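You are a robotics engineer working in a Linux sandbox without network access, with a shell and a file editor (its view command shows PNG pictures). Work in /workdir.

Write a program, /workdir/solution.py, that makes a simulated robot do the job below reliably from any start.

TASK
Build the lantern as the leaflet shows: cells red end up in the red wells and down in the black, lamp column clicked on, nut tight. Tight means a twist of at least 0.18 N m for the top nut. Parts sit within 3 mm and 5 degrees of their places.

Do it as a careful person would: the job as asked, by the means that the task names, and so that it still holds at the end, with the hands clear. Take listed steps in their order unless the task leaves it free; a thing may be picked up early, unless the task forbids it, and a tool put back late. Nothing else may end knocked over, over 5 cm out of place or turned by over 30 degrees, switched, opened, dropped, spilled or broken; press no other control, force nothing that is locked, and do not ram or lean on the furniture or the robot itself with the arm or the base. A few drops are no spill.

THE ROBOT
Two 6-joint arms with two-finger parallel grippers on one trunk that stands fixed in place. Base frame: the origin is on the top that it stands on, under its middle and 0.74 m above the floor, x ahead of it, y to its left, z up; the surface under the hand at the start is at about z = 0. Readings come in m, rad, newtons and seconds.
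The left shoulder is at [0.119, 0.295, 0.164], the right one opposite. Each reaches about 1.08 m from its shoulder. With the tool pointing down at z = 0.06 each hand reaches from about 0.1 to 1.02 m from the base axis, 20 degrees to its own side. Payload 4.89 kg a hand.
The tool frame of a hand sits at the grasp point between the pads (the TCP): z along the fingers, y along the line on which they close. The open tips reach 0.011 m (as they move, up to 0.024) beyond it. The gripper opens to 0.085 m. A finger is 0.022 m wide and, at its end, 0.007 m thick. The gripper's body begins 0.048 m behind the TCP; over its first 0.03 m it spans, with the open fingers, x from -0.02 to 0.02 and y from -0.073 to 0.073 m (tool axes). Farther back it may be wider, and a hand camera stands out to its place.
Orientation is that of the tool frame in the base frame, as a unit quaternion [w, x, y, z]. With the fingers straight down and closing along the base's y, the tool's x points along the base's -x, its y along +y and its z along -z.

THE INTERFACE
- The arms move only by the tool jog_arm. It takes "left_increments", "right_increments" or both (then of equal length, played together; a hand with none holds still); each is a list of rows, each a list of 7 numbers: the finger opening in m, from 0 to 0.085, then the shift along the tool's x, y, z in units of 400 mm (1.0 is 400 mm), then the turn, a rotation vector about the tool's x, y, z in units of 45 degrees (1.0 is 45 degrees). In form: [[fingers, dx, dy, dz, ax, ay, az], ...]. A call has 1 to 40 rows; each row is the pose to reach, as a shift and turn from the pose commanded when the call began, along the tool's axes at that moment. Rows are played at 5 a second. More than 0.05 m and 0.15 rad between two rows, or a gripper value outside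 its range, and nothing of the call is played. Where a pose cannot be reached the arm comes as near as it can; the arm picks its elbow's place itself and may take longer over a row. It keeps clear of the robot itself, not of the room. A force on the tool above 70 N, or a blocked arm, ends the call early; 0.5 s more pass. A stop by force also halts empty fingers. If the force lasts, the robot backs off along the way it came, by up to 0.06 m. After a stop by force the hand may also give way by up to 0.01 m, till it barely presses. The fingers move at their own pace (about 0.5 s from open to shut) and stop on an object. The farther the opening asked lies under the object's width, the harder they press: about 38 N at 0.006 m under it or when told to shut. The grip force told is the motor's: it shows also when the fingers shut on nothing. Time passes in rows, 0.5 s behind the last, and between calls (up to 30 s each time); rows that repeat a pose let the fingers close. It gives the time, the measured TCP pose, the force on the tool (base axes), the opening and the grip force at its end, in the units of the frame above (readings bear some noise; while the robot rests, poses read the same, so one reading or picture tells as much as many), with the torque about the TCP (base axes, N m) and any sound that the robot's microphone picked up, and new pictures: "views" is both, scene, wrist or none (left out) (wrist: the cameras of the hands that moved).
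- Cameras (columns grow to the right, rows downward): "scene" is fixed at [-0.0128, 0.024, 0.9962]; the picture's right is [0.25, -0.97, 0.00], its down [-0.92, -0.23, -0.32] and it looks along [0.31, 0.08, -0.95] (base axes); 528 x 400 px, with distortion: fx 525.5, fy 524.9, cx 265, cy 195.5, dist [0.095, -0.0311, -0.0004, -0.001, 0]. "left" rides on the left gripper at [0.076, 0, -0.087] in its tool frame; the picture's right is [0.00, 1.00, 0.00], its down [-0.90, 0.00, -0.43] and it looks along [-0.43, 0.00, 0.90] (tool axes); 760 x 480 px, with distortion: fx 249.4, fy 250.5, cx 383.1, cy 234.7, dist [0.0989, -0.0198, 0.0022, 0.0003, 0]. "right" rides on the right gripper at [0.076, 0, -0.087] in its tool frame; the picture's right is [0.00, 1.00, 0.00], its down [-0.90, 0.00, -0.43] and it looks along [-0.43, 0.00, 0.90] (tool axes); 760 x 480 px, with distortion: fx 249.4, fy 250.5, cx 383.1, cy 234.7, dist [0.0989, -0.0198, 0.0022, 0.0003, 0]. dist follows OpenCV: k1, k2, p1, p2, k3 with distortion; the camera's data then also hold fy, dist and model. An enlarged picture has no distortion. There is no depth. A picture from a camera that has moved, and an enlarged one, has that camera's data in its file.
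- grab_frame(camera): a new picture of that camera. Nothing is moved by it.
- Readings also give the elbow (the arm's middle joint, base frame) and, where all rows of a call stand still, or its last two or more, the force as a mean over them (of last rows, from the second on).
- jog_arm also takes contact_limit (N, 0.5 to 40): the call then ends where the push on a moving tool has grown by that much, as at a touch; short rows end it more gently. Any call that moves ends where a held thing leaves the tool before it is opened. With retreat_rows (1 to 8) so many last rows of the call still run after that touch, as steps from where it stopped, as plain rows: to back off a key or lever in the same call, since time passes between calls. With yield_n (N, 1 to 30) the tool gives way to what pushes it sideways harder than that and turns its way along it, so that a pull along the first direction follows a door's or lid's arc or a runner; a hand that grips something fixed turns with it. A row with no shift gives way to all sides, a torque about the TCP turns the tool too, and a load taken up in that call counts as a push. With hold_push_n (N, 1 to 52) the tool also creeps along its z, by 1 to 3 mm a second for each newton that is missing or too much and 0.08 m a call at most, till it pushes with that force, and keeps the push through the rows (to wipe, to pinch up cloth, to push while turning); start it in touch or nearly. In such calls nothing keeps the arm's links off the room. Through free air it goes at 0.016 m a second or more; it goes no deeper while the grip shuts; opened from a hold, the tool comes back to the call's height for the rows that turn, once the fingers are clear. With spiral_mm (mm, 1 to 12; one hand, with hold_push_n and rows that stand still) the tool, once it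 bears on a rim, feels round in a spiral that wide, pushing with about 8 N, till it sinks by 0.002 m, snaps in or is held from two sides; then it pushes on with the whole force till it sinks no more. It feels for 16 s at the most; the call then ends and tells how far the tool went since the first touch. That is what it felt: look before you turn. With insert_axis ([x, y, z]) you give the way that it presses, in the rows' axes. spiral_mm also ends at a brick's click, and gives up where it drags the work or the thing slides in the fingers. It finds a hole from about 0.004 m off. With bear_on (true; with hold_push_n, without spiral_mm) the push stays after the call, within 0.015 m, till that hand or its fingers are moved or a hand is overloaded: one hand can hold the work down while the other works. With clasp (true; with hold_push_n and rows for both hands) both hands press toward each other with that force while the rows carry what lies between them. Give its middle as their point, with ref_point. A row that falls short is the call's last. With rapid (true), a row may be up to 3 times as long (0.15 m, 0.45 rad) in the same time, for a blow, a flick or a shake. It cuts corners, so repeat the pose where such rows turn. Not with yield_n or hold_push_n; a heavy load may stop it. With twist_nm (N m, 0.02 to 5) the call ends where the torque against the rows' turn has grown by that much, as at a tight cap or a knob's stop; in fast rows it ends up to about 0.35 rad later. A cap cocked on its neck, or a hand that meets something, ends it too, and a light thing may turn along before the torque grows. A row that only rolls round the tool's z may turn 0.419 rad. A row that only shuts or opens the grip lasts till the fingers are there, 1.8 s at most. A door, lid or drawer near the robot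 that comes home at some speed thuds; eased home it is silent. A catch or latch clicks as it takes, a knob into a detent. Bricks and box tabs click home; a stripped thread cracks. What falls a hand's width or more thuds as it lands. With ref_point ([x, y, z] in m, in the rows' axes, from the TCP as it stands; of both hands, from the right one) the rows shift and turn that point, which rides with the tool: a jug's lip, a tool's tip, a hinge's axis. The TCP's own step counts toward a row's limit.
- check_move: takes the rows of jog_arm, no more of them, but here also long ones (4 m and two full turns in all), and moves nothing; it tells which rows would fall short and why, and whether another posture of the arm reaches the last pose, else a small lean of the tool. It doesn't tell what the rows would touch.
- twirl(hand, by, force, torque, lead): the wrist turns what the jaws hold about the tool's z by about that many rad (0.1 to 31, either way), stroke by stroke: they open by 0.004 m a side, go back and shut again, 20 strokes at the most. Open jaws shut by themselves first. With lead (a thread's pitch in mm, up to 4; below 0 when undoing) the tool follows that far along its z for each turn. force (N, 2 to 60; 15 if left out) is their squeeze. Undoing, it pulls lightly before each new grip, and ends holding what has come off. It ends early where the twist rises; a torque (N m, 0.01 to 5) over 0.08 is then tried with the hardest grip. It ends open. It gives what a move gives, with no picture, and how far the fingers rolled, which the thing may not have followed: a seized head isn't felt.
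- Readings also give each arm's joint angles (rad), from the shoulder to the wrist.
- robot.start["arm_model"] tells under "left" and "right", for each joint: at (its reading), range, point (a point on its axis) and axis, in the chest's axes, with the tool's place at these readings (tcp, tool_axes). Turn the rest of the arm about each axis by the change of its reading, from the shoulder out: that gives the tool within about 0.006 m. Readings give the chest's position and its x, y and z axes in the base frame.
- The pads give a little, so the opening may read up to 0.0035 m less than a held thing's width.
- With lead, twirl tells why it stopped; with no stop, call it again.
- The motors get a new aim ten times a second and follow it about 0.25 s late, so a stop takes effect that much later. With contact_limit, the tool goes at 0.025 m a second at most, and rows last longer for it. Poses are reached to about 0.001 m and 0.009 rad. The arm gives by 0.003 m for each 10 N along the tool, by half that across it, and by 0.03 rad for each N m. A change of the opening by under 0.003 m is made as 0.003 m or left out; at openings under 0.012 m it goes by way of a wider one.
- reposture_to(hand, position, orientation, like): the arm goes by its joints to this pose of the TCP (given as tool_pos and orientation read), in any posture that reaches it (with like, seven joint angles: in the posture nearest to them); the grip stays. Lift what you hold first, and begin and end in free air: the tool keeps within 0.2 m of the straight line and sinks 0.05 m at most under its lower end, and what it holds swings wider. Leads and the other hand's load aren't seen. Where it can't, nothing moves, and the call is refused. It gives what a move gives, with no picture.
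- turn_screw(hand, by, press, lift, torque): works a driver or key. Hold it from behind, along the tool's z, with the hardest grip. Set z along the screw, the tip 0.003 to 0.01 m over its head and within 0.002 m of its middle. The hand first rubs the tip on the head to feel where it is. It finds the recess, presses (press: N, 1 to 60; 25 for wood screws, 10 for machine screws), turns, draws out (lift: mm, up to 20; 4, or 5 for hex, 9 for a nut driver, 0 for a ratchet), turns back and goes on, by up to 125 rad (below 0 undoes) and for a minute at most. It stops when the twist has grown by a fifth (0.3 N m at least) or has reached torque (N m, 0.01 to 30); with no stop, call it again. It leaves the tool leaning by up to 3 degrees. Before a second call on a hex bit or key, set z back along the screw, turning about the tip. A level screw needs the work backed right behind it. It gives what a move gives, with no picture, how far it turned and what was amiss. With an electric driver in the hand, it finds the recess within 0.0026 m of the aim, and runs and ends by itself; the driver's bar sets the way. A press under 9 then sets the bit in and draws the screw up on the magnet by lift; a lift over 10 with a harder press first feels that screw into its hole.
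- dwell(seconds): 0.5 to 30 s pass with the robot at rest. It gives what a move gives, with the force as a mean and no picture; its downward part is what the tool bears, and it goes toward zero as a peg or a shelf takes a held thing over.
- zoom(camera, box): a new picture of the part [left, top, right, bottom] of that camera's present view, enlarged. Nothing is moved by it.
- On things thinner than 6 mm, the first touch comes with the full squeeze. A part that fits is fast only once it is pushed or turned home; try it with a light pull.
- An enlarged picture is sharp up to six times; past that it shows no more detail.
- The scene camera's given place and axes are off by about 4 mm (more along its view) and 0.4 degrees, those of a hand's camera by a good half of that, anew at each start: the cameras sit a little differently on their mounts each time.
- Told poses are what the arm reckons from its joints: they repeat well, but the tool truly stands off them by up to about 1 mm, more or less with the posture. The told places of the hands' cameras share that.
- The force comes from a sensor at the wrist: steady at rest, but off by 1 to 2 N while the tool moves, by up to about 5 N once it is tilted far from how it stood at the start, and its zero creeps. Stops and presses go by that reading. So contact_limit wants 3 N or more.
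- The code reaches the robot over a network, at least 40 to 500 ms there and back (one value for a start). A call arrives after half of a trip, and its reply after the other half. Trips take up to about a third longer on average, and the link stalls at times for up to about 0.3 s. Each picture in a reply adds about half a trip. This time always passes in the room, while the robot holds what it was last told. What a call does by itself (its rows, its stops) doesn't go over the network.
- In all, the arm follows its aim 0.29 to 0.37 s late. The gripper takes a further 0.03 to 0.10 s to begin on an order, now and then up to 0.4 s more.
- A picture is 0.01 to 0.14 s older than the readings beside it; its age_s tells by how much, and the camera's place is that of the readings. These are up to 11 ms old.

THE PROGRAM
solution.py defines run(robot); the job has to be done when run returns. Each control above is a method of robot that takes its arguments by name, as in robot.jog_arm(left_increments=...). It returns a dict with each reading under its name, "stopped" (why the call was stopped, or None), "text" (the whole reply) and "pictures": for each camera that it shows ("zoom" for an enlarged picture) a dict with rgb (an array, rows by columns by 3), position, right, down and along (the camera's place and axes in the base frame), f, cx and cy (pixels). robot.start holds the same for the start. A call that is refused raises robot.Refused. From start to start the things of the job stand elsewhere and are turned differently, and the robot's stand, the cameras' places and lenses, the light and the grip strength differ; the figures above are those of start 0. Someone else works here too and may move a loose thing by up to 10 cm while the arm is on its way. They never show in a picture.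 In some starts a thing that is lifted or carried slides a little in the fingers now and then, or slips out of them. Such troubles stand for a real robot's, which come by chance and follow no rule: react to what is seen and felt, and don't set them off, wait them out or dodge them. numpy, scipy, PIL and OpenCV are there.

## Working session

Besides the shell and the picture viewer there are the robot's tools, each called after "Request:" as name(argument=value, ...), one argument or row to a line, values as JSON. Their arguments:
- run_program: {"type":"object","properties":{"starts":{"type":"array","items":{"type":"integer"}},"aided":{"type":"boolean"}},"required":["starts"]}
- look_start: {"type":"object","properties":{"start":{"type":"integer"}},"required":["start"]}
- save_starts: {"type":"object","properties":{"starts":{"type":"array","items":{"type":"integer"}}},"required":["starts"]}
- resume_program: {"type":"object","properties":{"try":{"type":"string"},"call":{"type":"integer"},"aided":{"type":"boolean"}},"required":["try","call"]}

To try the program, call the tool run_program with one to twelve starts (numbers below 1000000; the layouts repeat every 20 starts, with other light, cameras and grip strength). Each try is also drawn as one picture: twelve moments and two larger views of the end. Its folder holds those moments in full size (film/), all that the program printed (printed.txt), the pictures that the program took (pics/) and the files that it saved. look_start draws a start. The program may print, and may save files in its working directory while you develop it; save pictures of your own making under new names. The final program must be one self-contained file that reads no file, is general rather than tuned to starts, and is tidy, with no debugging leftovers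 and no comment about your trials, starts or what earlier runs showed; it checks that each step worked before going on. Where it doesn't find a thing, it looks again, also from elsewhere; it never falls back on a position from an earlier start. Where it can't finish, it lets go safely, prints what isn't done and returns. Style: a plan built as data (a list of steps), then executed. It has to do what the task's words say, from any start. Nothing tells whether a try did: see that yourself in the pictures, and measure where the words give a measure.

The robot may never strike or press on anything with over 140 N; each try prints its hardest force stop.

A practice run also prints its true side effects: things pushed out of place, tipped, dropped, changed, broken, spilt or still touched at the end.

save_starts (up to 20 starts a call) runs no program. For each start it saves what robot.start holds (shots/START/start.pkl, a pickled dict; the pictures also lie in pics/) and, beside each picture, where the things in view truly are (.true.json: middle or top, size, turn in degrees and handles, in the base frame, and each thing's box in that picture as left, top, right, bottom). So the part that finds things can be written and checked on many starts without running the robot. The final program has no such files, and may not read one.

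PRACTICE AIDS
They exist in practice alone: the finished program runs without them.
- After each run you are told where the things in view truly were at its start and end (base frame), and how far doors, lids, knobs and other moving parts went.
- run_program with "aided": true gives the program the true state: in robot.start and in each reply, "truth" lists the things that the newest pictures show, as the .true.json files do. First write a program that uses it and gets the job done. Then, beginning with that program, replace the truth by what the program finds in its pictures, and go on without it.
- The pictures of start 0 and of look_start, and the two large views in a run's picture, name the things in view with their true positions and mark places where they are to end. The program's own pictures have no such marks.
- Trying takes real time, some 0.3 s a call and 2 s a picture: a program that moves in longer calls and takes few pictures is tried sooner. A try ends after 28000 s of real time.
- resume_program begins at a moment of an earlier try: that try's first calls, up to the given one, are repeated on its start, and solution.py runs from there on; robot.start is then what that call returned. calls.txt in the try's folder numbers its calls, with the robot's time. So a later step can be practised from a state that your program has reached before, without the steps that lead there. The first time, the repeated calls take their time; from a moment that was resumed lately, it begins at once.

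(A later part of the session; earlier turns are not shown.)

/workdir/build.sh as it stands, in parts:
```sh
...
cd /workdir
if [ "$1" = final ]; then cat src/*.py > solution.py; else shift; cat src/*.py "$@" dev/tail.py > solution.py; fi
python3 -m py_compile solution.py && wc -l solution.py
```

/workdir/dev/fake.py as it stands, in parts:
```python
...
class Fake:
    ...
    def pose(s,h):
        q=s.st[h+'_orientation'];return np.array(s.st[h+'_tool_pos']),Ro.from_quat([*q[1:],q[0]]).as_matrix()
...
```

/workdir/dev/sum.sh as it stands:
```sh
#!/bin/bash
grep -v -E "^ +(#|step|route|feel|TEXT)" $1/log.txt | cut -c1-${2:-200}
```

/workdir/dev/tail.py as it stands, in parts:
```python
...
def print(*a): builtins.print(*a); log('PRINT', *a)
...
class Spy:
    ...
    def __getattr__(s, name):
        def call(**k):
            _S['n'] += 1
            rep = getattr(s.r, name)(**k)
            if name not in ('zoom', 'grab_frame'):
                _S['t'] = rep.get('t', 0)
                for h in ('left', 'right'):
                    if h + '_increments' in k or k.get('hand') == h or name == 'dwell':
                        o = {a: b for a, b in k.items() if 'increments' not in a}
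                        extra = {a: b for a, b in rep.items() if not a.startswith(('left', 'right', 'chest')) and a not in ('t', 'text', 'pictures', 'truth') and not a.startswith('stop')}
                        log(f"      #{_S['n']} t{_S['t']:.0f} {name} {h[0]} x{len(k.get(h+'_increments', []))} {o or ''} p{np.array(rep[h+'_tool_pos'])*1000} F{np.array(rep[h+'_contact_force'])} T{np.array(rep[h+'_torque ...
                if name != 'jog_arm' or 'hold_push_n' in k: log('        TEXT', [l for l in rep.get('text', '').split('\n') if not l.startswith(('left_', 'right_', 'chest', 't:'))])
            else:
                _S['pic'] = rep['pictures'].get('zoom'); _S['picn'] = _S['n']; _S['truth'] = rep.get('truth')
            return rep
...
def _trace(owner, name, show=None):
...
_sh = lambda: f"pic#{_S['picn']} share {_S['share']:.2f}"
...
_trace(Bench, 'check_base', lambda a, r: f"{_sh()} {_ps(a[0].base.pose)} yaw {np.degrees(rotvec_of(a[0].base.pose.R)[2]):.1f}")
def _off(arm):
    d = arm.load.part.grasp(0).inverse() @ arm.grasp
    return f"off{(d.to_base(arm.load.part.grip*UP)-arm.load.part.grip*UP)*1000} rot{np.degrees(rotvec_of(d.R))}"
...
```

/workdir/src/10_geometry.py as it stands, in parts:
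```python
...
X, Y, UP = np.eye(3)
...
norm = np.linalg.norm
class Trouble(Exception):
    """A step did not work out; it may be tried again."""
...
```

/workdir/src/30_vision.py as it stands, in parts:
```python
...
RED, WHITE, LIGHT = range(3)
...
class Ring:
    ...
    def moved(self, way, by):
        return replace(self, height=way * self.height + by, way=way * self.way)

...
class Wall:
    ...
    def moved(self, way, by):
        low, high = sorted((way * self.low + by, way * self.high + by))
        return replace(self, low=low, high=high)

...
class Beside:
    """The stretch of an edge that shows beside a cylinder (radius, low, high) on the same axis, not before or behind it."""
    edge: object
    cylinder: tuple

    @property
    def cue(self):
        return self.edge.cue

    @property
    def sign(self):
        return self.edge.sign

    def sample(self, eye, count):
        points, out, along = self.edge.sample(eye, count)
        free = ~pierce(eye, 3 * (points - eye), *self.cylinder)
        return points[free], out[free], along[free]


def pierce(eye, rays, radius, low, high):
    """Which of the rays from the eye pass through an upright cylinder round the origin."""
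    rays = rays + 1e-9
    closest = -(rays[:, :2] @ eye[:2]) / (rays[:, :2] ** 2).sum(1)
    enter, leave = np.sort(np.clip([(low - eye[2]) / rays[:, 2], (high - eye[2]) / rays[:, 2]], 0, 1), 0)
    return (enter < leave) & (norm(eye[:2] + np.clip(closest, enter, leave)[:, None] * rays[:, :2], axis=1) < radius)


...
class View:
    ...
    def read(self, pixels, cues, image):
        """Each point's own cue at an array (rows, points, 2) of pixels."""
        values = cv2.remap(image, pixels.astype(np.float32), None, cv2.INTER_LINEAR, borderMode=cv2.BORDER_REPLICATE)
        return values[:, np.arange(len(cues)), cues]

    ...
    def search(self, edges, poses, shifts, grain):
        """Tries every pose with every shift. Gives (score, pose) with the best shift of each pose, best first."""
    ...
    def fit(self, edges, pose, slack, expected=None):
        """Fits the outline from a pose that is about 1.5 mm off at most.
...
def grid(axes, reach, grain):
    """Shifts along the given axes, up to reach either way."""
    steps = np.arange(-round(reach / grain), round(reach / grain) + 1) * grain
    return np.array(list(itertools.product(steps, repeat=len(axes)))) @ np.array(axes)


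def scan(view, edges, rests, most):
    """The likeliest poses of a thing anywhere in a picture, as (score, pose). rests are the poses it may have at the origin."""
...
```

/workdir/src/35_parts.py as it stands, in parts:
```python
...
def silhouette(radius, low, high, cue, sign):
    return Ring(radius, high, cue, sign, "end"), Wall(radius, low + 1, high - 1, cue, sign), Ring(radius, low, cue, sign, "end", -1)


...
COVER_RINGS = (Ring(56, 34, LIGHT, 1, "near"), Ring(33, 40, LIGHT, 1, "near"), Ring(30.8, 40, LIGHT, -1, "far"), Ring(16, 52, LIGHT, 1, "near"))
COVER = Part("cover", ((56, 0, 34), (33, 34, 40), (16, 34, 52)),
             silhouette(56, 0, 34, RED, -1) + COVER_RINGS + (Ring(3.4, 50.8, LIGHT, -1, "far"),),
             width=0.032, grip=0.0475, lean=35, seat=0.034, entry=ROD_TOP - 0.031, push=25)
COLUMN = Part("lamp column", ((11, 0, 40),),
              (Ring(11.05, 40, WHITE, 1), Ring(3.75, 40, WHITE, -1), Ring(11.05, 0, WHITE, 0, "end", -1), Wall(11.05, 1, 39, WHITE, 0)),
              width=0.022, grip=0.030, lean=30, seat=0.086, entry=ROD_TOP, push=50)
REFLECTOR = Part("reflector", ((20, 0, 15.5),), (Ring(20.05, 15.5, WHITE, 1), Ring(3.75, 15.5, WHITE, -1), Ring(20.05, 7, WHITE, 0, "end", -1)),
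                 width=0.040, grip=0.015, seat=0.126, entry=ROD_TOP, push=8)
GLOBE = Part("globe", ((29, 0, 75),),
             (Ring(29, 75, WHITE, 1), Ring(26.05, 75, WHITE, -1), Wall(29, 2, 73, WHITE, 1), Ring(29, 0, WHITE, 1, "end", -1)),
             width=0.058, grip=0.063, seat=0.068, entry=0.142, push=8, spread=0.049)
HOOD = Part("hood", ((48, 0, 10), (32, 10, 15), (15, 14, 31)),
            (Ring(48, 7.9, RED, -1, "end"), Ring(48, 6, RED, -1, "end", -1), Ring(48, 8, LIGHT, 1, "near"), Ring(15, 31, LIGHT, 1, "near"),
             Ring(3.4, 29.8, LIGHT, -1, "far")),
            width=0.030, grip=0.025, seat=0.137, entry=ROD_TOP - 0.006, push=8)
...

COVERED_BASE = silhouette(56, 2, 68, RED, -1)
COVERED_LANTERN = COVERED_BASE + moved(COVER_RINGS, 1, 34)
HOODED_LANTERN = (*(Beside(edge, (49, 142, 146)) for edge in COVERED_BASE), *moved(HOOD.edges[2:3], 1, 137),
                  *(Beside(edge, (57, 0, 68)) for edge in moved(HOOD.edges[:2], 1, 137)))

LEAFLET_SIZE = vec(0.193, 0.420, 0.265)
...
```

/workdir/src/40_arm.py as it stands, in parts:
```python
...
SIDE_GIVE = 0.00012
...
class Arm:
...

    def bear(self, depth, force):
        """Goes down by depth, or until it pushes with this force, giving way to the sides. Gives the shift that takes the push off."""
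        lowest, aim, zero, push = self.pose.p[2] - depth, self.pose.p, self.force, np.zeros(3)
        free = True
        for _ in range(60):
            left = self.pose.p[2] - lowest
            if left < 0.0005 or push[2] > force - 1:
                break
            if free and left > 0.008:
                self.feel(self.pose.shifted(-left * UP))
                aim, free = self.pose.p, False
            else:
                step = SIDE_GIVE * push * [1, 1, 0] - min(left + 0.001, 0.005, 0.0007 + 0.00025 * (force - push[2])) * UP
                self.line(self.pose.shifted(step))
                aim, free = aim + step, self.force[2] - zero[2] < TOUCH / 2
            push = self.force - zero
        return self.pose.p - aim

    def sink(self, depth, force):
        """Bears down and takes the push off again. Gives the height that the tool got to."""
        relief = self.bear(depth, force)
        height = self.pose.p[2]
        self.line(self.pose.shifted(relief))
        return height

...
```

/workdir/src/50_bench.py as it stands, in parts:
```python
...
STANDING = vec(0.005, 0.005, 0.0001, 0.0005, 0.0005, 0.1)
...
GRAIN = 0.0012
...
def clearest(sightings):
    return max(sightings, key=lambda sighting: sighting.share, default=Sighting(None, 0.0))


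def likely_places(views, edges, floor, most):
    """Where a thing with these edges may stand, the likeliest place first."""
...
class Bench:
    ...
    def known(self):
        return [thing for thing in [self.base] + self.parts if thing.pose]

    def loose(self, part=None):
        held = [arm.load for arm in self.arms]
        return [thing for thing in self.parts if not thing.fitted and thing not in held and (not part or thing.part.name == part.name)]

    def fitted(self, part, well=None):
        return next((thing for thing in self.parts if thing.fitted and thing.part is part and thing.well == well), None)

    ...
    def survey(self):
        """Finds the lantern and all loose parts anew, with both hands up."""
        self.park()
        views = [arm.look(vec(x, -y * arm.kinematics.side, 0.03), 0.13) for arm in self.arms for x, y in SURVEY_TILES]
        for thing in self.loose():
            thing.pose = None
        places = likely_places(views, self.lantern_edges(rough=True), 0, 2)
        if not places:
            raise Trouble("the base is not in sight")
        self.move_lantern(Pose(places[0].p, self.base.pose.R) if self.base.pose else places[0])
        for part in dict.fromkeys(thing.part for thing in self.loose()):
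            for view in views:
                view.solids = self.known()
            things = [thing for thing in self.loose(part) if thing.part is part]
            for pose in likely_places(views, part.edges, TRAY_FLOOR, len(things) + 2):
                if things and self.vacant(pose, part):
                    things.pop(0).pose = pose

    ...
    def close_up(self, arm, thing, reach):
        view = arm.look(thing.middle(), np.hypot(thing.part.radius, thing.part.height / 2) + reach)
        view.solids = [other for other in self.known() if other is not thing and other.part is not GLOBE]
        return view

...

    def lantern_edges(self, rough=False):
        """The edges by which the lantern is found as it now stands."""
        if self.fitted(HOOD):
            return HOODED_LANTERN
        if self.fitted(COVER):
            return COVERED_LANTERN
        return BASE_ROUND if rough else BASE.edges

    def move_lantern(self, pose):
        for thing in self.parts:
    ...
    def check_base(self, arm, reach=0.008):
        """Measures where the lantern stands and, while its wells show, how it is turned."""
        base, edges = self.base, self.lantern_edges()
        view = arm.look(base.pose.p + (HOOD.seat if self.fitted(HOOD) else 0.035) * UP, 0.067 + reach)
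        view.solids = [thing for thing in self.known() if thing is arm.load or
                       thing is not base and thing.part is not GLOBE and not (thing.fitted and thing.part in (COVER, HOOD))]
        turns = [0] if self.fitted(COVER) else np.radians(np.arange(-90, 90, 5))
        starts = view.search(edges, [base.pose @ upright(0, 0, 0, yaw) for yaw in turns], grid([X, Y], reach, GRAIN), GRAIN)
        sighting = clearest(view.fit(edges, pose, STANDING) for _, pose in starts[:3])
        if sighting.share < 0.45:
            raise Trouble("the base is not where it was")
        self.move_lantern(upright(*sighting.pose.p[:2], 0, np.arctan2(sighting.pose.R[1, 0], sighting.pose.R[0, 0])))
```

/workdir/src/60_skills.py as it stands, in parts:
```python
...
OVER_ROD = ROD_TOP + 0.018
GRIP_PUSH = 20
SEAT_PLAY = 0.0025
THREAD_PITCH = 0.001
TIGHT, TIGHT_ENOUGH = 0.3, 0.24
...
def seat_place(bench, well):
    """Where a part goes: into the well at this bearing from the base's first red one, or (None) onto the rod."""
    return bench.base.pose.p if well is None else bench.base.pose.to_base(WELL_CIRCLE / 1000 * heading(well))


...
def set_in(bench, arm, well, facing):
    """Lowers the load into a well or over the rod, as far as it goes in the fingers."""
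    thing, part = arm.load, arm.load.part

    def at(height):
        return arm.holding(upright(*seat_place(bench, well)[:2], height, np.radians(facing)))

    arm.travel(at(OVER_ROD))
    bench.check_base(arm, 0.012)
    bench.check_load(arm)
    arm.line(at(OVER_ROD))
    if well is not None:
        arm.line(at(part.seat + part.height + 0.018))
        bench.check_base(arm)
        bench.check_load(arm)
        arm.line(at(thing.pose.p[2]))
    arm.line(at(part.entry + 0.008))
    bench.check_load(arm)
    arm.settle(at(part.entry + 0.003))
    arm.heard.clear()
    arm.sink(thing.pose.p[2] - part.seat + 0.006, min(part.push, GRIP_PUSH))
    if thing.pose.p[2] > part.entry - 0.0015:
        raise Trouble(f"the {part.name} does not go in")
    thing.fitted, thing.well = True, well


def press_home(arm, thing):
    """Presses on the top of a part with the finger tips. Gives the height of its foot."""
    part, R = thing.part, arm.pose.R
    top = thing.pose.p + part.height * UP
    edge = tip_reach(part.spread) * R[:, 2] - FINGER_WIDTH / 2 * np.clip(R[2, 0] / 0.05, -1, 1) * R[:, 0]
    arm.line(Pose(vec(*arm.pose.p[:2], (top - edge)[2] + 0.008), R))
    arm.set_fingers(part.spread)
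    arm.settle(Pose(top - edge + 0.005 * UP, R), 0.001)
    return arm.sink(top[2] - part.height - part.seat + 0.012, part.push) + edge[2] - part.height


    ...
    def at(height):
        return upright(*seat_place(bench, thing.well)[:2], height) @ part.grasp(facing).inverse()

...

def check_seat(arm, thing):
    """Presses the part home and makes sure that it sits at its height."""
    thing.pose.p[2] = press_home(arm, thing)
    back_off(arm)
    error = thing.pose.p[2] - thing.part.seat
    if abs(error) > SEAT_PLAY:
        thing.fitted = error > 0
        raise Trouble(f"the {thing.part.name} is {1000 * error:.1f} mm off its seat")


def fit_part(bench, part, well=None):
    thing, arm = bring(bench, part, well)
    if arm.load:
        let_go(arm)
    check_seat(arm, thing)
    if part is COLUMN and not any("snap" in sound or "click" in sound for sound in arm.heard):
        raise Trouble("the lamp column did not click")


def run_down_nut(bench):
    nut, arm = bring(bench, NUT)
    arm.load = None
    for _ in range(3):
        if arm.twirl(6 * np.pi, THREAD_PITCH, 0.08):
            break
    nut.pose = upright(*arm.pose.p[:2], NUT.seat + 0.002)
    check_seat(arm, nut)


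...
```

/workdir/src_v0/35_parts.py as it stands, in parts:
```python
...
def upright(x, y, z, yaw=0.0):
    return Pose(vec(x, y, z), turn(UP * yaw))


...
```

View /workdir/m.png

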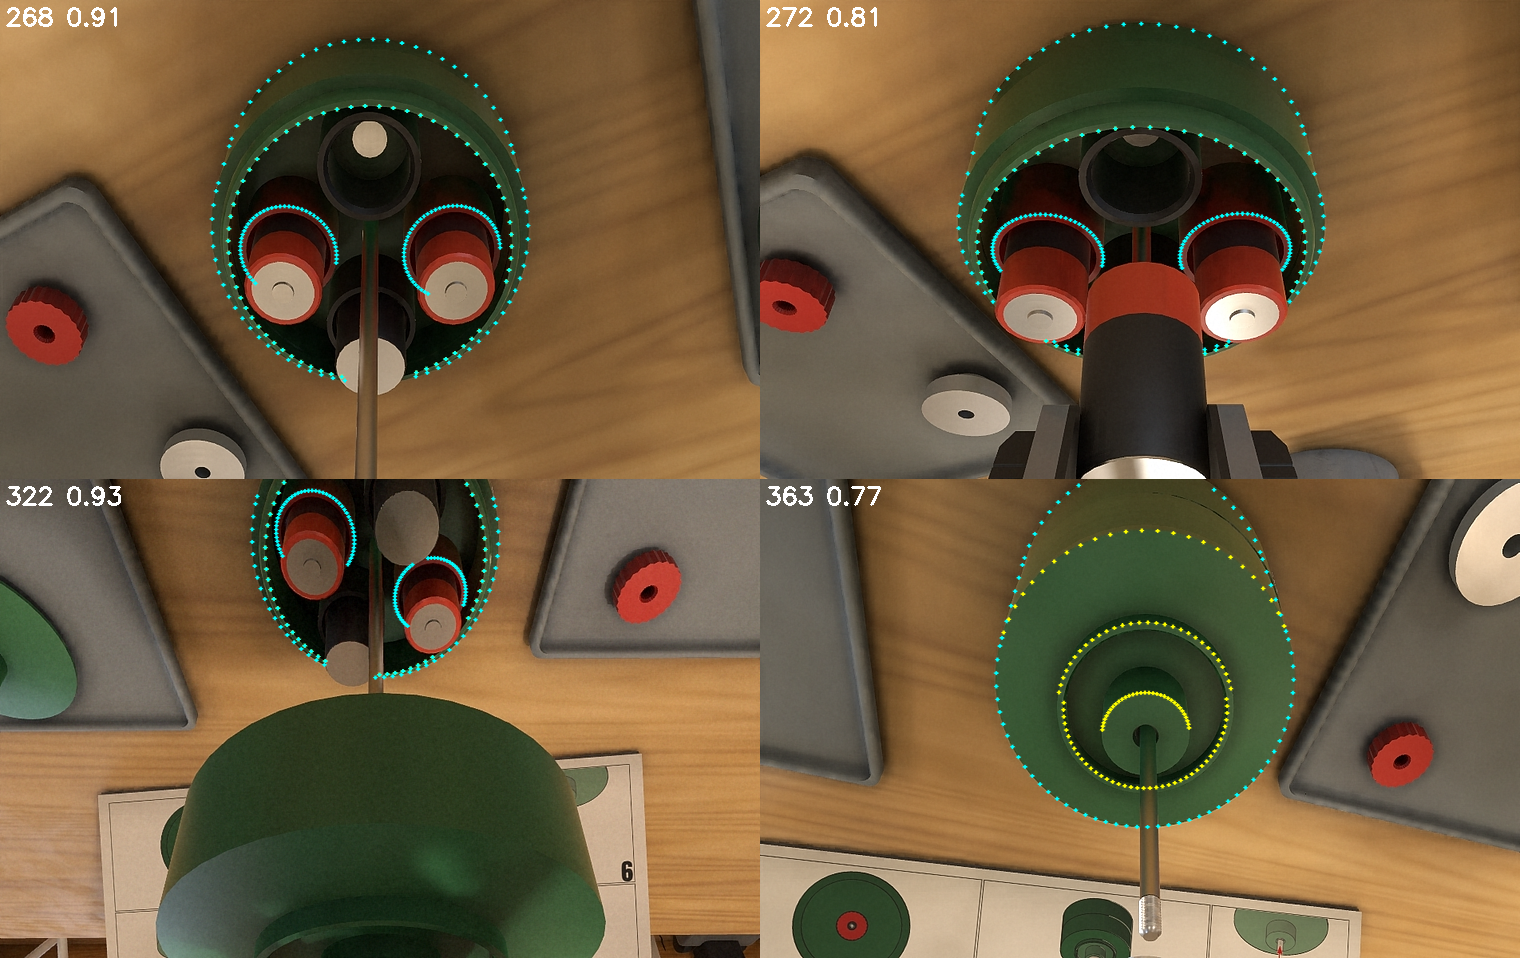

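```bash
cd /workdir && python3 - <<'EOF'
def sub(path, a, b):
    s=open(path).read(); assert s.count(a)==1,(path,a,s.count(a)); open(path,'w').write(s.replace(a,b))
sub('src/30_vision.py','''    """The stretch of an edge that shows beside a cylinder (radius, low, high) on the same axis, not before or behind it."""
    edge: object
    cylinder: tuple
''','''    """The stretch of an edge that shows beside cylinders (radius, low, high) on the same axis, not before or behind them."""
    edge: object
    cylinders: tuple
''')
sub('src/30_vision.py','''        free = ~pierce(eye, 3 * (points - eye), *self.cylinder)
''','''        free = ~np.any([pierce(eye, 3 * (points - eye), *cylinder) for cylinder in self.cylinders], 0)
''')
sub('src/35_parts.py','''COVERED_BASE = silhouette(56, 2, 68, RED, -1)
COVERED_LANTERN = COVERED_BASE + moved(COVER_RINGS, 1, 34)
HOODED_LANTERN = (*(Beside(edge, (49, 142, 146)) for edge in COVERED_BASE), *moved(HOOD.edges[2:3], 1, 137),
                  *(Beside(edge, (57, 0, 68)) for edge in moved(HOOD.edges[:2], 1, 137)))
''','''COVERED_BASE = silhouette(56, 2, 68, RED, -1)
COVERED_LANTERN = COVERED_BASE + moved(COVER_RINGS, 1, 34)
HOODED_LANTERN = (*(Beside(edge, ((49, 142, 146),)) for edge in COVERED_BASE), *moved(HOOD.edges[2:3], 1, 137),
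                  *(Beside(edge, ((57, 0, 68),)) for edge in moved(HOOD.edges[:2], 1, 137)))
''')
sub('src/50_bench.py','''        if self.fitted(COVER):
            return COVERED_LANTERN
''','''        if self.fitted(COVER):
            above = [(1000 * part.radius, 1000 * part.seat, 1000 * (part.seat + part.height))
                     for part in (COLUMN, REFLECTOR, GLOBE) if self.fitted(part)]
            return [Beside(edge, ((3, 86, 181), *above)) for edge in COVERED_LANTERN]
''')
sub('src/50_bench.py','''        view.solids = [thing for thing in self.known() if thing is arm.load or
                       thing is not base and thing.part is not GLOBE and not (thing.fitted and thing.part in (COVER, HOOD))]
''','''        view.solids = [thing for thing in self.known()
                       if thing is not base and (not thing.fitted or thing.well is not None and not self.fitted(COVER))]
''')
sub('src/50_bench.py','''        for thing in self.loose():
            thing.pose = None
        places = likely_places(views, self.lantern_edges(rough=True), 0, 2)
        if not places:
            raise Trouble("the base is not in sight")
''','''        places = likely_places(views, self.lantern_edges(rough=True), 0, 2)
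        if not places:
            raise Trouble("the base is not in sight")
        for thing in self.loose():
            thing.pose = None
''')
sub('src/50_bench.py','''    def lantern_edges(self''','''    def check_top(self, arm, thing):
        """Measures where the top of a seated cell is."""
        view, edges = self.close_up(arm, thing, 0.01), thing.part.edges
        starts = view.search(edges, [upright(*thing.pose.p[:2], thing.part.seat)], grid([X, Y], 0.005, GRAIN / 2), GRAIN)
        sighting = clearest(view.fit(edges, pose, STANDING) for _, pose in starts)
        if sighting.share < 0.35:
            raise Trouble(f"the {thing.part.name} is not seen in its well")
        thing.pose = upright(*sighting.pose.p)

    def lantern_edges(self''')
sub('src/40_arm.py','''    def bear(self, depth, force):
        """Goes down by depth, or until it pushes with this force, giving way to the sides. Gives the shift that takes the push off."""
''','''    def bear(self, depth, force, over=None):
        """Goes down by depth, or until it pushes with this force. It keeps over a given point, or else gives way to the sides.

        Gives the shift that takes the push off.
        """
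''')
sub('src/40_arm.py','''                step = SIDE_GIVE * push * [1, 1, 0] - min(left + 0.001, 0.005, 0.0007 + 0.00025 * (force - push[2])) * UP
''','''                aside = SIDE_GIVE * push if over is None else 0.7 * (over - self.pose.p) + 0.3 * SIDE_GIVE * push
                step = aside * [1, 1, 0] - min(left + 0.001, 0.005, 0.0007 + 0.00025 * (force - push[2])) * UP
''')
sub('src/40_arm.py','''    def sink(self, depth, force):''','''    def sink(self, depth, force, over=None):''')
sub('src/40_arm.py','''        relief = self.bear(depth, force)
        height''','''        relief = self.bear(depth, force, over)
        height''')
sub('src/60_skills.py','''    arm.sink(thing.pose.p[2] - part.seat + 0.006, min(part.push, GRIP_PUSH))
''','''    arm.sink(thing.pose.p[2] - part.seat + 0.006, min(part.push, GRIP_PUSH), None if well is None else at(0).p)
''')
sub('src/60_skills.py','GRIP_PUSH = 20','GRIP_PUSH = 23')
sub('src/60_skills.py','''def press_home(arm, thing):
    """Presses on the top of a part with the finger tips. Gives the height of its foot."""''','''def press_home(bench, arm, thing):
    """Presses on the top of a part with the finger tips, drawing a cell upright as it does. Gives the height of its foot."""''')
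sub('src/60_skills.py','''    return arm.sink(top[2] - part.height - part.seat + 0.012, part.push) + edge[2] - part.height
''','''    over = None if thing.well is None else seat_place(bench, thing.well) - edge
    return arm.sink(top[2] - part.height - part.seat + 0.012, part.push, over) + edge[2] - part.height
''')
sub('src/60_skills.py','''def check_seat(arm, thing):''','''def check_seat(bench, arm, thing):''')
sub('src/60_skills.py','''    thing.pose.p[2] = press_home(arm, thing)''','''    thing.pose.p[2] = press_home(bench, arm, thing)''')
sub('src/60_skills.py','''def fit_part(bench, part, well=None):''','''def check_upright(bench, arm, cell):
    """Makes sure that the top of a cell stands over its well."""
    for _ in range(3):
        bench.check_base(arm)
        bench.check_top(arm, cell)
        if norm((cell.pose.p - seat_place(bench, cell.well))[:2]) < TOP_PLAY:
            return
        check_seat(bench, arm, cell)
    raise Trouble("the cell leans in its well")


def fit_part(bench, part, well=None):''')
sub('src/60_skills.py','''    check_seat(arm, thing)
    if part is COLUMN''','''    check_seat(bench, arm, thing)
    if well is not None:
        check_upright(bench, arm, thing)
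    if part is COLUMN''')
sub('src/60_skills.py','    check_seat(arm, nut)','    check_seat(bench, arm, nut)')
sub('src/60_skills.py','SEAT_PLAY = 0.0025\n','SEAT_PLAY, TOP_PLAY = 0.0025, 0.0017\n')
sub('dev/tail.py',"def _off(arm):","_trace(Bench, 'check_top', lambda a, r: f\"{_sh()} off {(a[2].pose.p - seat_place(a[0], a[2].well))[:2]*1000}\")\ndef _off(arm):")
sub('dev/tail.py',"if a not in ('t', 'text'" if False else "a not in ('t', 'text', 'pictures', 'truth')","a not in ('t', 'text', 'pictures', 'truth', 'head pan, tilt')")
EOF
cat > dev/c2.py <<'EOF'
import sys
sys.path.insert(0,'/workdir/dev')
from off import *
run=sys.argv[1]; n0=int(sys.argv[2]); bx,by=float(sys.argv[3]),float(sys.argv[4])
E=[Beside(e,((3,86,181),(11,86,126),(20,126,141),(29,68,143))) for e in COVERED_LANTERN]
for i in range(8):
    v=view(run,n0+i,'left' if i<4 else 'right')
    r=scan(v,E,[upright(0,0,0)],2)
    print(i,[(round(s,2),(p.p*1000).round(),float(round(v.fit(E,p,STANDING).share,2))) for s,p in r])
EOF
python3 dev/c2.py runs/021_start2 489 0.261 -0.004; ./build.sh dev dev/p1.py
```

```text
0 [(0.6, array([260.,  -6.,   0.]), 0.81), (0.23, array([266., -33.,   0.]), 0.26)]
1 [(0.52, array([260.,  -6.,   0.]), 0.78), (0.28, array([266., -33.,   0.]), 0.29)]
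2 [(0.2, array([264., 438.,   0.]), 0.12), (0.18, array([344., 110.,   0.]), 0.14)]
3 [(0.28, array([462., 140.,   0.]), 0.14), (0.27, array([442., 140.,   0.]), 0.15)]
4 [(0.59, array([261.,  -2.,   0.]), 0.86), (0.19, array([267.,  21.,   0.]), 0.24)]
5 [(0.51, array([261.,  -2.,   0.]), 0.86), (0.26, array([ 484., -190.,    0.]), 0.08)]
6 [(0.13, array([ 312., -303.,    0.]), 0.07), (0.13, array([ 362., -278.,    0.]), 0.0)]
7 [(0.24, array([ 484., -190.,    0.]), 0.08), (0.21, array([461., -84.,   0.]), 0.1)]
1604 solution.py
```

Request:
run_program(
  starts=[1,3,5,6,7,9],
  aided=true,
)

```text
start 1: the program ran to its end; ended at 793 s after 484 calls; force stops 0; side effects: none; picture: runs/022_start1/film.png
truly, at the start (base frame, m): lantern base middle [0.31, -0.072, 0.091], turned 55.0 degrees; lantern cell middle [0.212, 0.181, 0.031], turned 179.0 degrees; lantern cell middle [0.21, 0.121, 0.031], turned 179.0 degrees; lantern cell middle [0.272, 0.18, 0.031], turned 179.0 degrees; lantern cell middle [0.27, 0.12, 0.031], turned 179.0 degrees; cell cover middle [0.237, -0.242, 0.032], turned 180.0 degrees; reflector cone middle [0.239, 0.066, 0.014], turned 179.0 degrees; lantern globe middle [0.235, -0.365, 0.044], turned 180.0 degrees; lantern hood middle [0.361, -0.28, 0.022], turned 180.0 degrees; lamp column middle [0.332, 0.179, 0.026], turned 179.0 degrees; top nut middle [0.33, 0.079, 0.014], turned 179.0 degrees; lantern leaflet middle [0.567, -0.165, 0.133], turned -94.0 degrees; blue shorts middle [0.371, 0.441, 0.034], its own corners (two of the hem, then the upper outer ends) [[0.381, 0.487, 0.001], [0.252, 0.478, 0.001], [0.253, 0.373, 0.005], [0.401, 0.348, 0.002]], the middle of its top edge [0.295, 0.421, 0.001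], 18% lying open; globe tray middle [0.295, -0.3, 0.007], turned -90.0 degrees
truly, at the end (base frame, m): lantern base middle [0.31, -0.073, 0.091], turned 55.0 degrees; cell cover middle [0.31, -0.073, 0.06], turned -164.0 degrees; reflector cone middle [0.31, -0.072, 0.134], turned 179.0 degrees; lantern globe middle [0.31, -0.074, 0.106], turned -160.0 degrees; lantern hood middle [0.244, 0.063, 0.026], turned 171.0 degrees; lamp column middle [0.31, -0.073, 0.106], turned 164.0 degrees; top nut middle [0.33, 0.079, 0.014], turned 179.0 degrees; cell tray middle [0.271, 0.125, 0.007], turned -91.0 degrees; globe tray middle [0.295, -0.3, 0.007], turned -90.0 degrees; lantern leaflet middle [0.567, -0.165, 0.133], turned -94.0 degrees; blue shorts middle [0.371, 0.441, 0.034], its own corners (two of the hem, then the upper outer ends) [[0.381, 0.487, 0.001], [0.252, 0.478, 0.001], [0.253, 0.373, 0.005], [0.401, 0.348, 0.002]], the middle of its top edge [0.295, 0.421, 0.001], 18% lying open
hood on the globe: the hood sits badly in the left hand
hood on the globe: the hood is not where it was
hood on the globe: the hood is not where it was
hood on the globe: the hood is not where it was
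hood on the globe: the hood is not where it was
Not done: hood on the globe; nut run down the thread; nut tight; hands clear

start 3: the program ran to its end; ended at 994 s after 543 calls; force stops 0; side effects: none; picture: runs/022_start3/film.png
truly, at the start (base frame, m): lantern base middle [0.315, 0.022, 0.091], turned 73.0 degrees; lantern cell middle [0.258, 0.279, 0.031], turned -180.0 degrees; lantern cell middle [0.258, 0.219, 0.031], turned -180.0 degrees; lantern cell middle [0.318, 0.279, 0.031], turned -180.0 degrees; lantern cell middle [0.318, 0.219, 0.031], turned -180.0 degrees; cell cover middle [0.287, -0.142, 0.032], turned 180.0 degrees; reflector cone middle [0.288, 0.164, 0.014], turned -180.0 degrees; lantern globe middle [0.285, -0.265, 0.044], turned 180.0 degrees; lantern hood middle [0.411, -0.18, 0.022], turned 180.0 degrees; lamp column middle [0.378, 0.279, 0.026], turned -180.0 degrees; top nut middle [0.378, 0.179, 0.014], turned -180.0 degrees; lantern leaflet middle [0.631, 0.078, 0.133], turned -102.0 degrees; blue shorts middle [0.421, 0.541, 0.034], its own corners (two of the hem, then the upper outer ends) [[0.431, 0.587, 0.001], [0.302, 0.578, 0.001], [0.303, 0.473, 0.005], [0.451, 0.448, 0.002]], the middle of its top edge [0.345, 0.521, 0.001], 18% lying open; globe tray middle [0.345, -0.2, 0.007], turned -90.0 degrees; cell tray middle [0.318, 0.224, 0.007], turned -90.0 degrees
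truly, at the end (base frame, m): lantern base middle [0.364, 0.005, 0.091], turned 73.0 degrees; cell cover middle [0.364, 0.005, 0.06], turned 147.0 degrees; lantern globe middle [0.364, 0.005, 0.105], turned -163.0 degrees; lantern hood middle [0.364, 0.005, 0.152], turned -152.0 degrees; lamp column middle [0.364, 0.005, 0.106], turned -169.0 degrees; top nut middle [0.364, 0.005, 0.175], turned 145.0 degrees
calibrate the left camera: the left camera has too few good views of the base
cover over the cells: the cover sits badly in the left hand

start 5: the program ran to its end; ended at 1112 s after 527 calls; force stops 0; side effects: none; picture: runs/022_start5/film.png
truly, at the start (base frame, m): lantern base middle [0.231, 0.049, 0.091], turned -177.0 degrees; lantern cell middle [0.26, 0.335, 0.031], turned 180.0 degrees; lantern cell middle [0.26, 0.275, 0.031], turned 180.0 degrees; lantern cell middle [0.32, 0.335, 0.031], turned 180.0 degrees; lantern cell middle [0.32, 0.275, 0.031], turned 180.0 degrees; cell cover middle [0.286, -0.098, 0.032], turned 178.0 degrees; reflector cone middle [0.29, 0.22, 0.014], turned 180.0 degrees; lantern globe middle [0.281, -0.221, 0.044], turned 178.0 degrees; lantern hood middle [0.409, -0.14, 0.022], turned 178.0 degrees; lamp column middle [0.38, 0.335, 0.026], turned 180.0 degrees; top nut middle [0.38, 0.235, 0.014], turned 180.0 degrees; lantern leaflet middle [0.618, 0.104, 0.133], turned -83.0 degrees; blue shorts middle [0.421, 0.591, 0.034], its own corners (two of the hem, then the upper outer ends) [[0.432, 0.637, 0.001], [0.302, 0.628, 0.001], [0.303, 0.523, 0.005], [0.451, 0.498, 0.002]], the middle of its top edge [0.345, 0.571, 0.001], 18% lying open; globe tray middle [0.343, -0.158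, 0.007], turned -92.0 degrees
truly, at the end (base frame, m): lantern base middle [0.231, 0.048, 0.091], turned -177.0 degrees; cell cover middle [0.231, 0.048, 0.06], turned -169.0 degrees; lantern globe middle [0.231, 0.048, 0.105], turned -168.0 degrees; lantern hood middle [0.231, 0.049, 0.152], turned 159.0 degrees; top nut middle [0.231, 0.048, 0.175], turned 158.0 degrees
hood on the globe: the base is not where it was
hood on the globe: the hood slipped out of the left hand

start 6: the program ran to its end; ended at 584 s after 390 calls; force stops 0; side effects: none; picture: runs/022_start6/film.png
truly, at the start (base frame, m): lantern base middle [0.252, 0.087, 0.091], turned -83.0 degrees; lantern cell middle [0.21, 0.335, 0.031], turned 180.0 degrees; lantern cell middle [0.21, 0.275, 0.031], turned 180.0 degrees; lantern cell middle [0.27, 0.335, 0.031], turned 180.0 degrees; lantern cell middle [0.27, 0.275, 0.031], turned 180.0 degrees; cell cover middle [0.237, -0.092, 0.032], turned 180.0 degrees; reflector cone middle [0.24, 0.22, 0.014], turned 180.0 degrees; lantern globe middle [0.235, -0.215, 0.044], turned 180.0 degrees; lantern hood middle [0.361, -0.13, 0.022], turned 180.0 degrees; lamp column middle [0.33, 0.335, 0.026], turned 180.0 degrees; top nut middle [0.33, 0.235, 0.014], turned 180.0 degrees; lantern leaflet middle [0.581, 0.09, 0.133], turned -99.0 degrees; blue shorts middle [0.371, 0.591, 0.034], its own corners (two of the hem, then the upper outer ends) [[0.382, 0.637, 0.001], [0.252, 0.628, 0.001], [0.253, 0.523, 0.005], [0.401, 0.498, 0.002]], the middle of its top edge [0.295, 0.571, 0.001], 18% lying open; globe tray middle [0.295, -0.15, 0.007], turned -90.0 degrees; cell tray middle [0.27, 0.28, 0.007],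 turned -90.0 degrees
truly, at the end (base frame, m): lantern base middle [0.178, 0.083, 0.091], turned -83.0 degrees; lantern cell middle [0.201, 0.065, 0.037], turned -125.0 degrees; lantern cell middle [0.155, 0.101, 0.037], turned -142.0 degrees; lantern cell middle [0.143, -0.182, 0.013], turned 126.0 degrees; lantern cell middle [0.196, 0.105, 0.037], turned 97.0 degrees; cell cover middle [0.237, -0.092, 0.032], turned 180.0 degrees; reflector cone middle [0.24, 0.22, 0.014], turned 180.0 degrees; lantern globe middle [0.235, -0.215, 0.044], turned 180.0 degrees; lantern hood middle [0.361, -0.13, 0.022], turned 180.0 degrees; lamp column middle [0.33, 0.335, 0.026], turned 180.0 degrees; top nut middle [0.33, 0.235, 0.014], turned 180.0 degrees
calibrate the left camera: the left camera has too few good views of the base
cell into the first red well, red end up: the cell is -5.9 mm off its seat
cell into the second black well, red end down: no cell is in sight and in reach
cell into the second black well, red end down: no cell is in sight and in reach
cell into the second black well, red end down: no cell is in sight and in reach
cell into the second black well, red end down: no cell is in sight and in reach
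cell into the second black well, red end down: no cell is in sight and in reach
Not done: cell into the second black well, red end down; cover over the cells; lamp column clicked on; reflector on the column; globe on the cover; hood on the globe; nut run down the thread; nut tight; hands clear

start 7: the program ran to its end; ended at 516 s after 339 calls; force stops 1, the hardest at 75 N; side effects: none; picture: runs/022_start7/film.png
truly, at the start (base frame, m): lantern base middle [0.349, 0.033, 0.091], turned 70.0 degrees; lantern cell middle [0.26, 0.285, 0.031], turned 180.0 degrees; lantern cell middle [0.26, 0.225, 0.031], turned 180.0 degrees; lantern cell middle [0.32, 0.285, 0.031], turned 180.0 degrees; lantern cell middle [0.32, 0.225, 0.031], turned 180.0 degrees; cell cover middle [0.287, -0.142, 0.032], turned 180.0 degrees; reflector cone middle [0.29, 0.17, 0.014], turned 180.0 degrees; lantern globe middle [0.285, -0.265, 0.044], turned 180.0 degrees; lantern hood middle [0.411, -0.18, 0.022], turned 180.0 degrees; lamp column middle [0.38, 0.285, 0.026], turned 180.0 degrees; top nut middle [0.38, 0.185, 0.014], turned 180.0 degrees; lantern leaflet middle [0.621, 0.135, 0.133], turned -82.0 degrees; blue shorts middle [0.421, 0.541, 0.034], its own corners (two of the hem, then the upper outer ends) [[0.431, 0.587, 0.001], [0.302, 0.578, 0.001], [0.303, 0.473, 0.005], [0.451, 0.448, 0.002]], the middle of its top edge [0.345, 0.521, 0.001], 18% lying open; globe tray middle [0.345, -0.2, 0.007], turned -90.0 degrees; cell tray middle [0.32, 0.23, 0.007], turned -90.0 degrees
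truly, at the end (base frame, m): lantern base middle [0.372, -0.009, 0.091], turned 66.0 degrees; lantern cell middle [0.345, -0.02, 0.037], turned -152.0 degrees; lantern cell middle [0.382, -0.036, 0.037], turned -153.0 degrees; lantern cell middle [0.615, -0.562, 0.013], turned 144.0 degrees; lantern cell middle [0.362, 0.017, 0.037], turned -173.0 degrees; cell cover middle [0.287, -0.142, 0.032], turned 180.0 degrees; reflector cone middle [0.29, 0.17, 0.014], turned 180.0 degrees; lantern globe middle [0.285, -0.265, 0.044], turned 180.0 degrees; lantern hood middle [0.411, -0.18, 0.022], turned 180.0 degrees; lamp column middle [0.38, 0.285, 0.026], turned 180.0 degrees; top nut middle [0.38, 0.185, 0.014], turned 180.0 degrees
cell into the first red well, red end up: the cell is -5.7 mm off its seat
cell into the first red well, red end up: the cell is not seen in its well
cell into the first red well, red end up: the fingers met something beside the cell
cell into the first red well, red end up: the cell is -7.4 mm off its seat
cell into the second red well, red end up: the cell is -7.5 mm off its seat
cell into the second red well, red end up: no cell is in sight and in reach
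cell into the second red well, red end up: no cell is in sight and in reach
cell into the second red well, red end up: no cell is in sight and in reach
cell into the second red well, red end up: no cell is in sight and in reach
Not done: cell into the second red well, red end up; cell into the first black well, red end down; cell into the second black well, red end down; cover over the cells; lamp column clicked on; reflector on the column; globe on the cover; hood on the globe; nut run down the thread; nut tight; hands clear

start 9: the program ran to its end; ended at 949 s after 513 calls; force stops 0; side effects: none; picture: runs/022_start9/film.png
truly, at the start (base frame, m): lantern base middle [0.185, -0.069, 0.091], turned -104.0 degrees; lantern cell middle [0.21, 0.185, 0.031], turned 180.0 degrees; lantern cell middle [0.21, 0.125, 0.031], turned 180.0 degrees; lantern cell middle [0.27, 0.185, 0.031], turned 180.0 degrees; lantern cell middle [0.27, 0.125, 0.031], turned 180.0 degrees; cell cover middle [0.237, -0.242, 0.032], turned 180.0 degrees; reflector cone middle [0.24, 0.07, 0.014], turned 180.0 degrees; lantern globe middle [0.235, -0.365, 0.044], turned 180.0 degrees; lantern hood middle [0.361, -0.28, 0.022], turned 180.0 degrees; lamp column middle [0.33, 0.185, 0.026], turned 180.0 degrees; top nut middle [0.33, 0.085, 0.014], turned 180.0 degrees; lantern leaflet middle [0.575, -0.038, 0.133], turned -95.0 degrees; cell tray middle [0.27, 0.13, 0.007], turned -90.0 degrees; globe tray middle [0.295, -0.3, 0.007], turned -90.0 degrees; blue shorts middle [0.371, 0.441, 0.034], its own corners (two of the hem, then the upper outer ends) [[0.381, 0.487, 0.001], [0.252, 0.478, 0.001], [0.253, 0.373, 0.005], [0.401, 0.348, 0.002]],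 the middle of its top edge [0.295, 0.421, 0.001], 18% lying open
truly, at the end (base frame, m): lantern base middle [0.184, -0.069, 0.091], turned -112.0 degrees; cell cover middle [0.185, -0.069, 0.06], turned 174.0 degrees; lantern globe middle [0.184, -0.069, 0.105], turned 170.0 degrees; lantern hood middle [0.185, -0.068, 0.152], turned 176.0 degrees; lamp column middle [0.185, -0.069, 0.106], turned 159.0 degrees; top nut middle [0.184, -0.069, 0.175], turned 136.0 degrees
```

```bash
cd /workdir
dev/sum.sh runs/022_start7 230 | sed -n '/STATE.*first red/,$p' | head -70
```

```text
STATE 41 cell into the first red well, red end up
fetch cell 0
  pick right cell 106.371
    check_place right cell 0.015 pic#44 share 1.00 [261.79 225.61   6.49] tilt[ 0.01 -0.  ] cpu0.1
    check_place right cell 0.004 pic#47 share 0.94 [262.49 225.87   6.52] tilt[ 0.01 -0.  ] cpu0.1
set_in right 0 106.371
  check_base right 0.012 pic#52 share 0.80 [349.9   31.49   0.  ] tilt[0. 0.] yaw -65.3 cpu0.3
  check_load right pic#53 share 0.90 off[ 0.14 -1.51  0.99] rot[ 1.42  0.19 -0.07] cpu0.3
  check_base right pic#56 share 0.73 [350.4   33.29   0.  ] tilt[0. 0.] yaw -65.2 cpu0.2
  check_load right pic#57 share 0.78 off[ 0.15 -1.54  0.75] rot[ 1.58  0.16 -0.07] cpu0.3
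  check_load right pic#60 share 0.78 off[-0.39 -1.75  0.54] rot[ 1.66  0.15 -0.07] cpu0.3
  sink right 0.033 23 64.7 [362.37   6.36   6.38] tilt[-0.01 -0.21] cpu0.0
let_go right
  sink right 0.006 45 83.0 None cpu0.0
press_home right cell foot 6.3 cpu0.0
PRINT cell into the first red well, red end up: the cell is -5.7 mm off its seat
start_over
  survey base [357.  18.  -0.] | cover [ 286. -141.    6.] | hood [ 409. -180.    6.] | globe [ 283. -265.    6.] | cell [318. 224.   6.] | cell [258. 284.   6.] | cell [318. 284.   6.] | cell None | nut [378. 184.   6.] | reflect
fetch cell 0
  pick right cell 106.769
    check_place right cell 0.015 pic#101 share 0.98 [262.18 285.46   6.11] tilt[ 0.01 -0.  ] cpu0.1
    check_place right cell 0.004 pic#104 share 0.90 [262.55 285.7    6.19] tilt[ 0.01 -0.  ] cpu0.1
set_in right 0 106.769
  check_base right 0.012 pic#109 share 0.73 [359.2   18.58   0.  ] tilt[0. 0.] yaw -66.2 cpu0.2
  check_load right pic#110 share 0.92 off[ 0.26 -1.68  1.12] rot[1.99 0.15 0.39] cpu0.3
  check_base right pic#113 share 0.65 [360.    20.29   0.  ] tilt[0. 0.] yaw -157.0 cpu0.2
  check_load right pic#114 share 0.80 off[ 0.34 -1.84  1.11] rot[2.26 0.22 0.39] cpu0.3
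  check_load right pic#117 share 0.81 off[ 0.   -2.02  1.2 ] rot[2.22 0.23 0.39] cpu0.2
  sink right 0.033 23 65.8 [332.62   8.27   7.93] tilt[-0.08  0.2 ] cpu0.0
let_go right
  sink right 0.008 45 87.7 None cpu0.0
press_home right cell foot 11.1 cpu0.0
check_base right pic#144 share 0.73 [361.14  19.48   0.  ] tilt[0. 0.] yaw 112.7 cpu0.2
   pic#145 share 0.12
  !! check_top the cell is not seen in its well
PRINT cell into the first red well, red end up: the cell is not seen in its well
start_over
  survey base [360.  21.   0.] | cover [ 286. -141.    6.] | hood [ 409. -180.    6.] | globe [ 283. -265.    6.] | cell [318. 224.   6.] | cell [318. 284.   6.] | cell None | nut [378. 184.   6.] | reflector [288. 168.   6.] | la
route right 1 legs cpu0.0
check_base right 0.012 pic#159 share 0.81 [360.81  19.45   0.  ] tilt[0. 0.] yaw 112.7 cpu0.3
feel right False None cpu0.0
PRINT cell into the first red well, red end up: the fingers met something beside the cell
start_over
  survey base [360.  21.   0.] | cover [ 286. -141.    6.] | hood [ 409. -179.    6.] | globe [ 283. -264.    6.] | cell [318. 224.   6.] | cell [318. 284.   6.] | cell None | nut [378. 184.   6.] | reflector [288. 169.   6.] | la
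route right 1 legs cpu0.0
check_base right 0.012 pic#175 share 0.82 [361.23  19.72   0.  ] tilt[0. 0.] yaw 113.1 cpu0.2
feel right True None cpu0.0
  sink right 0.011 45 81.3 None cpu0.0
press_home right cell foot 4.6 cpu0.0
PRINT cell into the first red well, red end up: the cell is -7.4 mm off its seat
start_over
  survey base [359.  21.  -0.] | cover [ 286. -141.    6.] | hood [ 409. -180.    6.] | globe [ 283. -264.    6.] | cell [318. 224.   6.] | cell [318. 284.   6.] | cell None | cell None | nut [378. 184.   6.] | reflector [288. 169
fetch cell 0
  pick right cell -66.908
    check_place right cell 0.015 pic#197 share 0.93 [319.3  223.59   6.73] tilt[-0. -0.] cpu0.1
    check_place right cell 0.004 pic#200 share 0.92 [319.18 223.12   7.08] tilt[-0.01 -0.  ] cpu0.1
set_in right 0 -66.908
  check_base right 0.012 pic#204 share 0.83 [361.2   19.15   0.  ] tilt[0. 0.] yaw 113.1 cpu0.2
  check_load right pic#205 share 0.86 off[ 0.29 -1.29  0.69] rot[0.86 0.23 0.15] cpu0.3
  check_base right pic#208 share 0.62 [359.83  18.3    0.  ] tilt[0. 0.] yaw 113.1 cpu0.2
  check_load right pic#209 share 0.80 off[-0.09 -1.98  0.55] rot[0.77 0.33 0.15] cpu0.3
  check_load right pic#212 share 0.72 off[-0.22 -1.95  0.65] rot[0.82 0.43 0.15] cpu0.3
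  sink right 0.033 23 63.8 [348.06  44.88   5.53] tilt[ 0.12 -0.31] cpu0.0
let_go right
  sink right 0.006 45 87.9 None cpu0.0
press_home right cell foot 11.2 cpu0.0
check_base right pic#241 share 0.77 [360.32  19.12   0.  ] tilt[0. 0.] yaw 113.2 cpu0.2
check_top right cell pic#242 share 0.96 off [-0.12 -0.17] cpu0.0
   TRUTH n base[360.  20.][  0. 181.]t0y68.0 | n cell[333.   8.][12. 63.]t1y-151.0 | n cell[372.  -7.][23. 74.]t3y-153.0 | n cell[349.  47.][12. 62.]t0y-171.0
STATE 243 cell into the second red well, red end up
```

```bash
cd /workdir && dev/sum.sh runs/022_start6 230 | sed -n '/STATE.*calibrate the left/,/second red/p' | head -50
```

```text
STATE 15 calibrate the left camera
  !! calibrate the left camera has too few good views of the base
PRINT calibrate the left camera: the left camera has too few good views of the base
start_over
  survey base [183.  83.  -0.] | cover [241. -91.   6.] | hood [ 365. -130.    6.] | globe [ 237. -211.    6.] | cell [275. 276.   6.] | cell [276. 337.   6.] | cell [215. 277.   6.] | cell [215. 337.   6.] | nut [336. 236.   6.] 
calibrate left [ 0.46 -2.68 -0.87] level -0.38 [178.69  81.59   0.  ] tilt[0. 0.] cpu0.9
route left 1 legs cpu0.0
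   TRUTH n base[179.  82.][  0. 181.]t0y-82.0
STATE 48 calibrate the right camera
calibrate right [-3.32 -0.13 -5.79] level -0.01 [178.33  81.92   0.  ] tilt[0. 0.] cpu0.9
route right 1 legs cpu0.0
   TRUTH n base[179.  82.][  0. 181.]t0y-82.0
STATE 61 cell into the first red well, red end up
fetch cell 0
  pick right cell 135.099
    check_place right cell 0.015 pic#64 share 1.00 [209.54 334.75   5.86] tilt[-0.  0.] cpu0.1
    check_place right cell 0.004 pic#67 share 0.88 [209.65 334.86   6.27] tilt[-0.  0.] cpu0.1
set_in right 0 135.099
  check_base right 0.012 pic#71 share 0.89 [178.49  81.86   0.  ] tilt[0. 0.] yaw -36.9 cpu0.2
  check_load right pic#72 share 0.87 off[-0.13 -0.05  0.14] rot[ 0.46 -0.02  0.15] cpu0.2
  check_base right pic#75 share 0.86 [178.52  82.2    0.  ] tilt[0. 0.] yaw -36.8 cpu0.2
  check_load right pic#76 share 0.76 off[0.07 0.09 0.43] rot[ 0.42 -0.08  0.15] cpu0.3
  check_load right pic#79 share 0.72 off[0.31 0.23 0.14] rot[ 0.57 -0.15  0.15] cpu0.3
  sink right 0.033 23 64.2 [202.22  65.03   5.07] tilt[-0.02 -0.03] cpu0.0
let_go right
  sink right 0.005 45 82.7 None cpu0.0
press_home right cell foot 6.1 cpu0.0
PRINT cell into the first red well, red end up: the cell is -5.9 mm off its seat
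start_over
  survey base [178.  80.  -0.] | cover [237. -95.   6.] | hood [ 362. -133.    6.] | globe [ 235. -216.    6.] | cell [269. 333.   6.] | cell [269. 273.   6.] | cell [209. 273.   6.] | cell None | nut [330. 233.   6.] | reflector 
fetch cell 0
  pick right cell 135.223
    check_place right cell 0.015 pic#125 share 0.99 [269.72 335.     6.06] tilt[-0. -0.] cpu0.1
    check_place right cell 0.004 pic#128 share 0.90 [269.6  334.98   6.39] tilt[-0. -0.] cpu0.1
set_in right 0 135.223
  check_base right 0.012 pic#132 share 0.84 [178.04  82.41   0.  ] tilt[0. 0.] yaw -38.1 cpu0.2
  check_load right pic#133 share 0.88 off[ 0.25 -0.43  0.68] rot[ 0.07 -0.09 -0.35] cpu0.2
  check_base right pic#136 share 0.79 [178.03  82.41   0.  ] tilt[0. 0.] yaw -38.1 cpu0.2
  check_load right pic#137 share 0.77 off[-0.11  0.09  0.29] rot[ 0.11 -0.14 -0.35] cpu0.3
  check_load right pic#140 share 0.67 off[ 2.83  0.2  12.28] rot[ 0.11  1.47 -0.35] cpu0.3
  sink right 0.032 23 61.4 [200.94  64.31  14.8 ] tilt[0.18 0.29] cpu0.0
let_go right
  sink right 0.015 45 90.6 None cpu0.2
press_home right cell foot 14.0 cpu0.2
check_base right pic#228 share 0.85 [178.15  82.55   0.  ] tilt[0. 0.] yaw -38.1 cpu0.2
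check_top right cell pic#229 share 0.97 off [-0.25  0.72] cpu0.1
   TRUTH n base[178.  83.][  0. 181.]t0y-83.0 | n cell[201.  65.][12. 62.]t1y-125.0 | n cell[194.  71.][202. 253.]t2y-146.0
STATE 230 cell into the second red well, red end up
```

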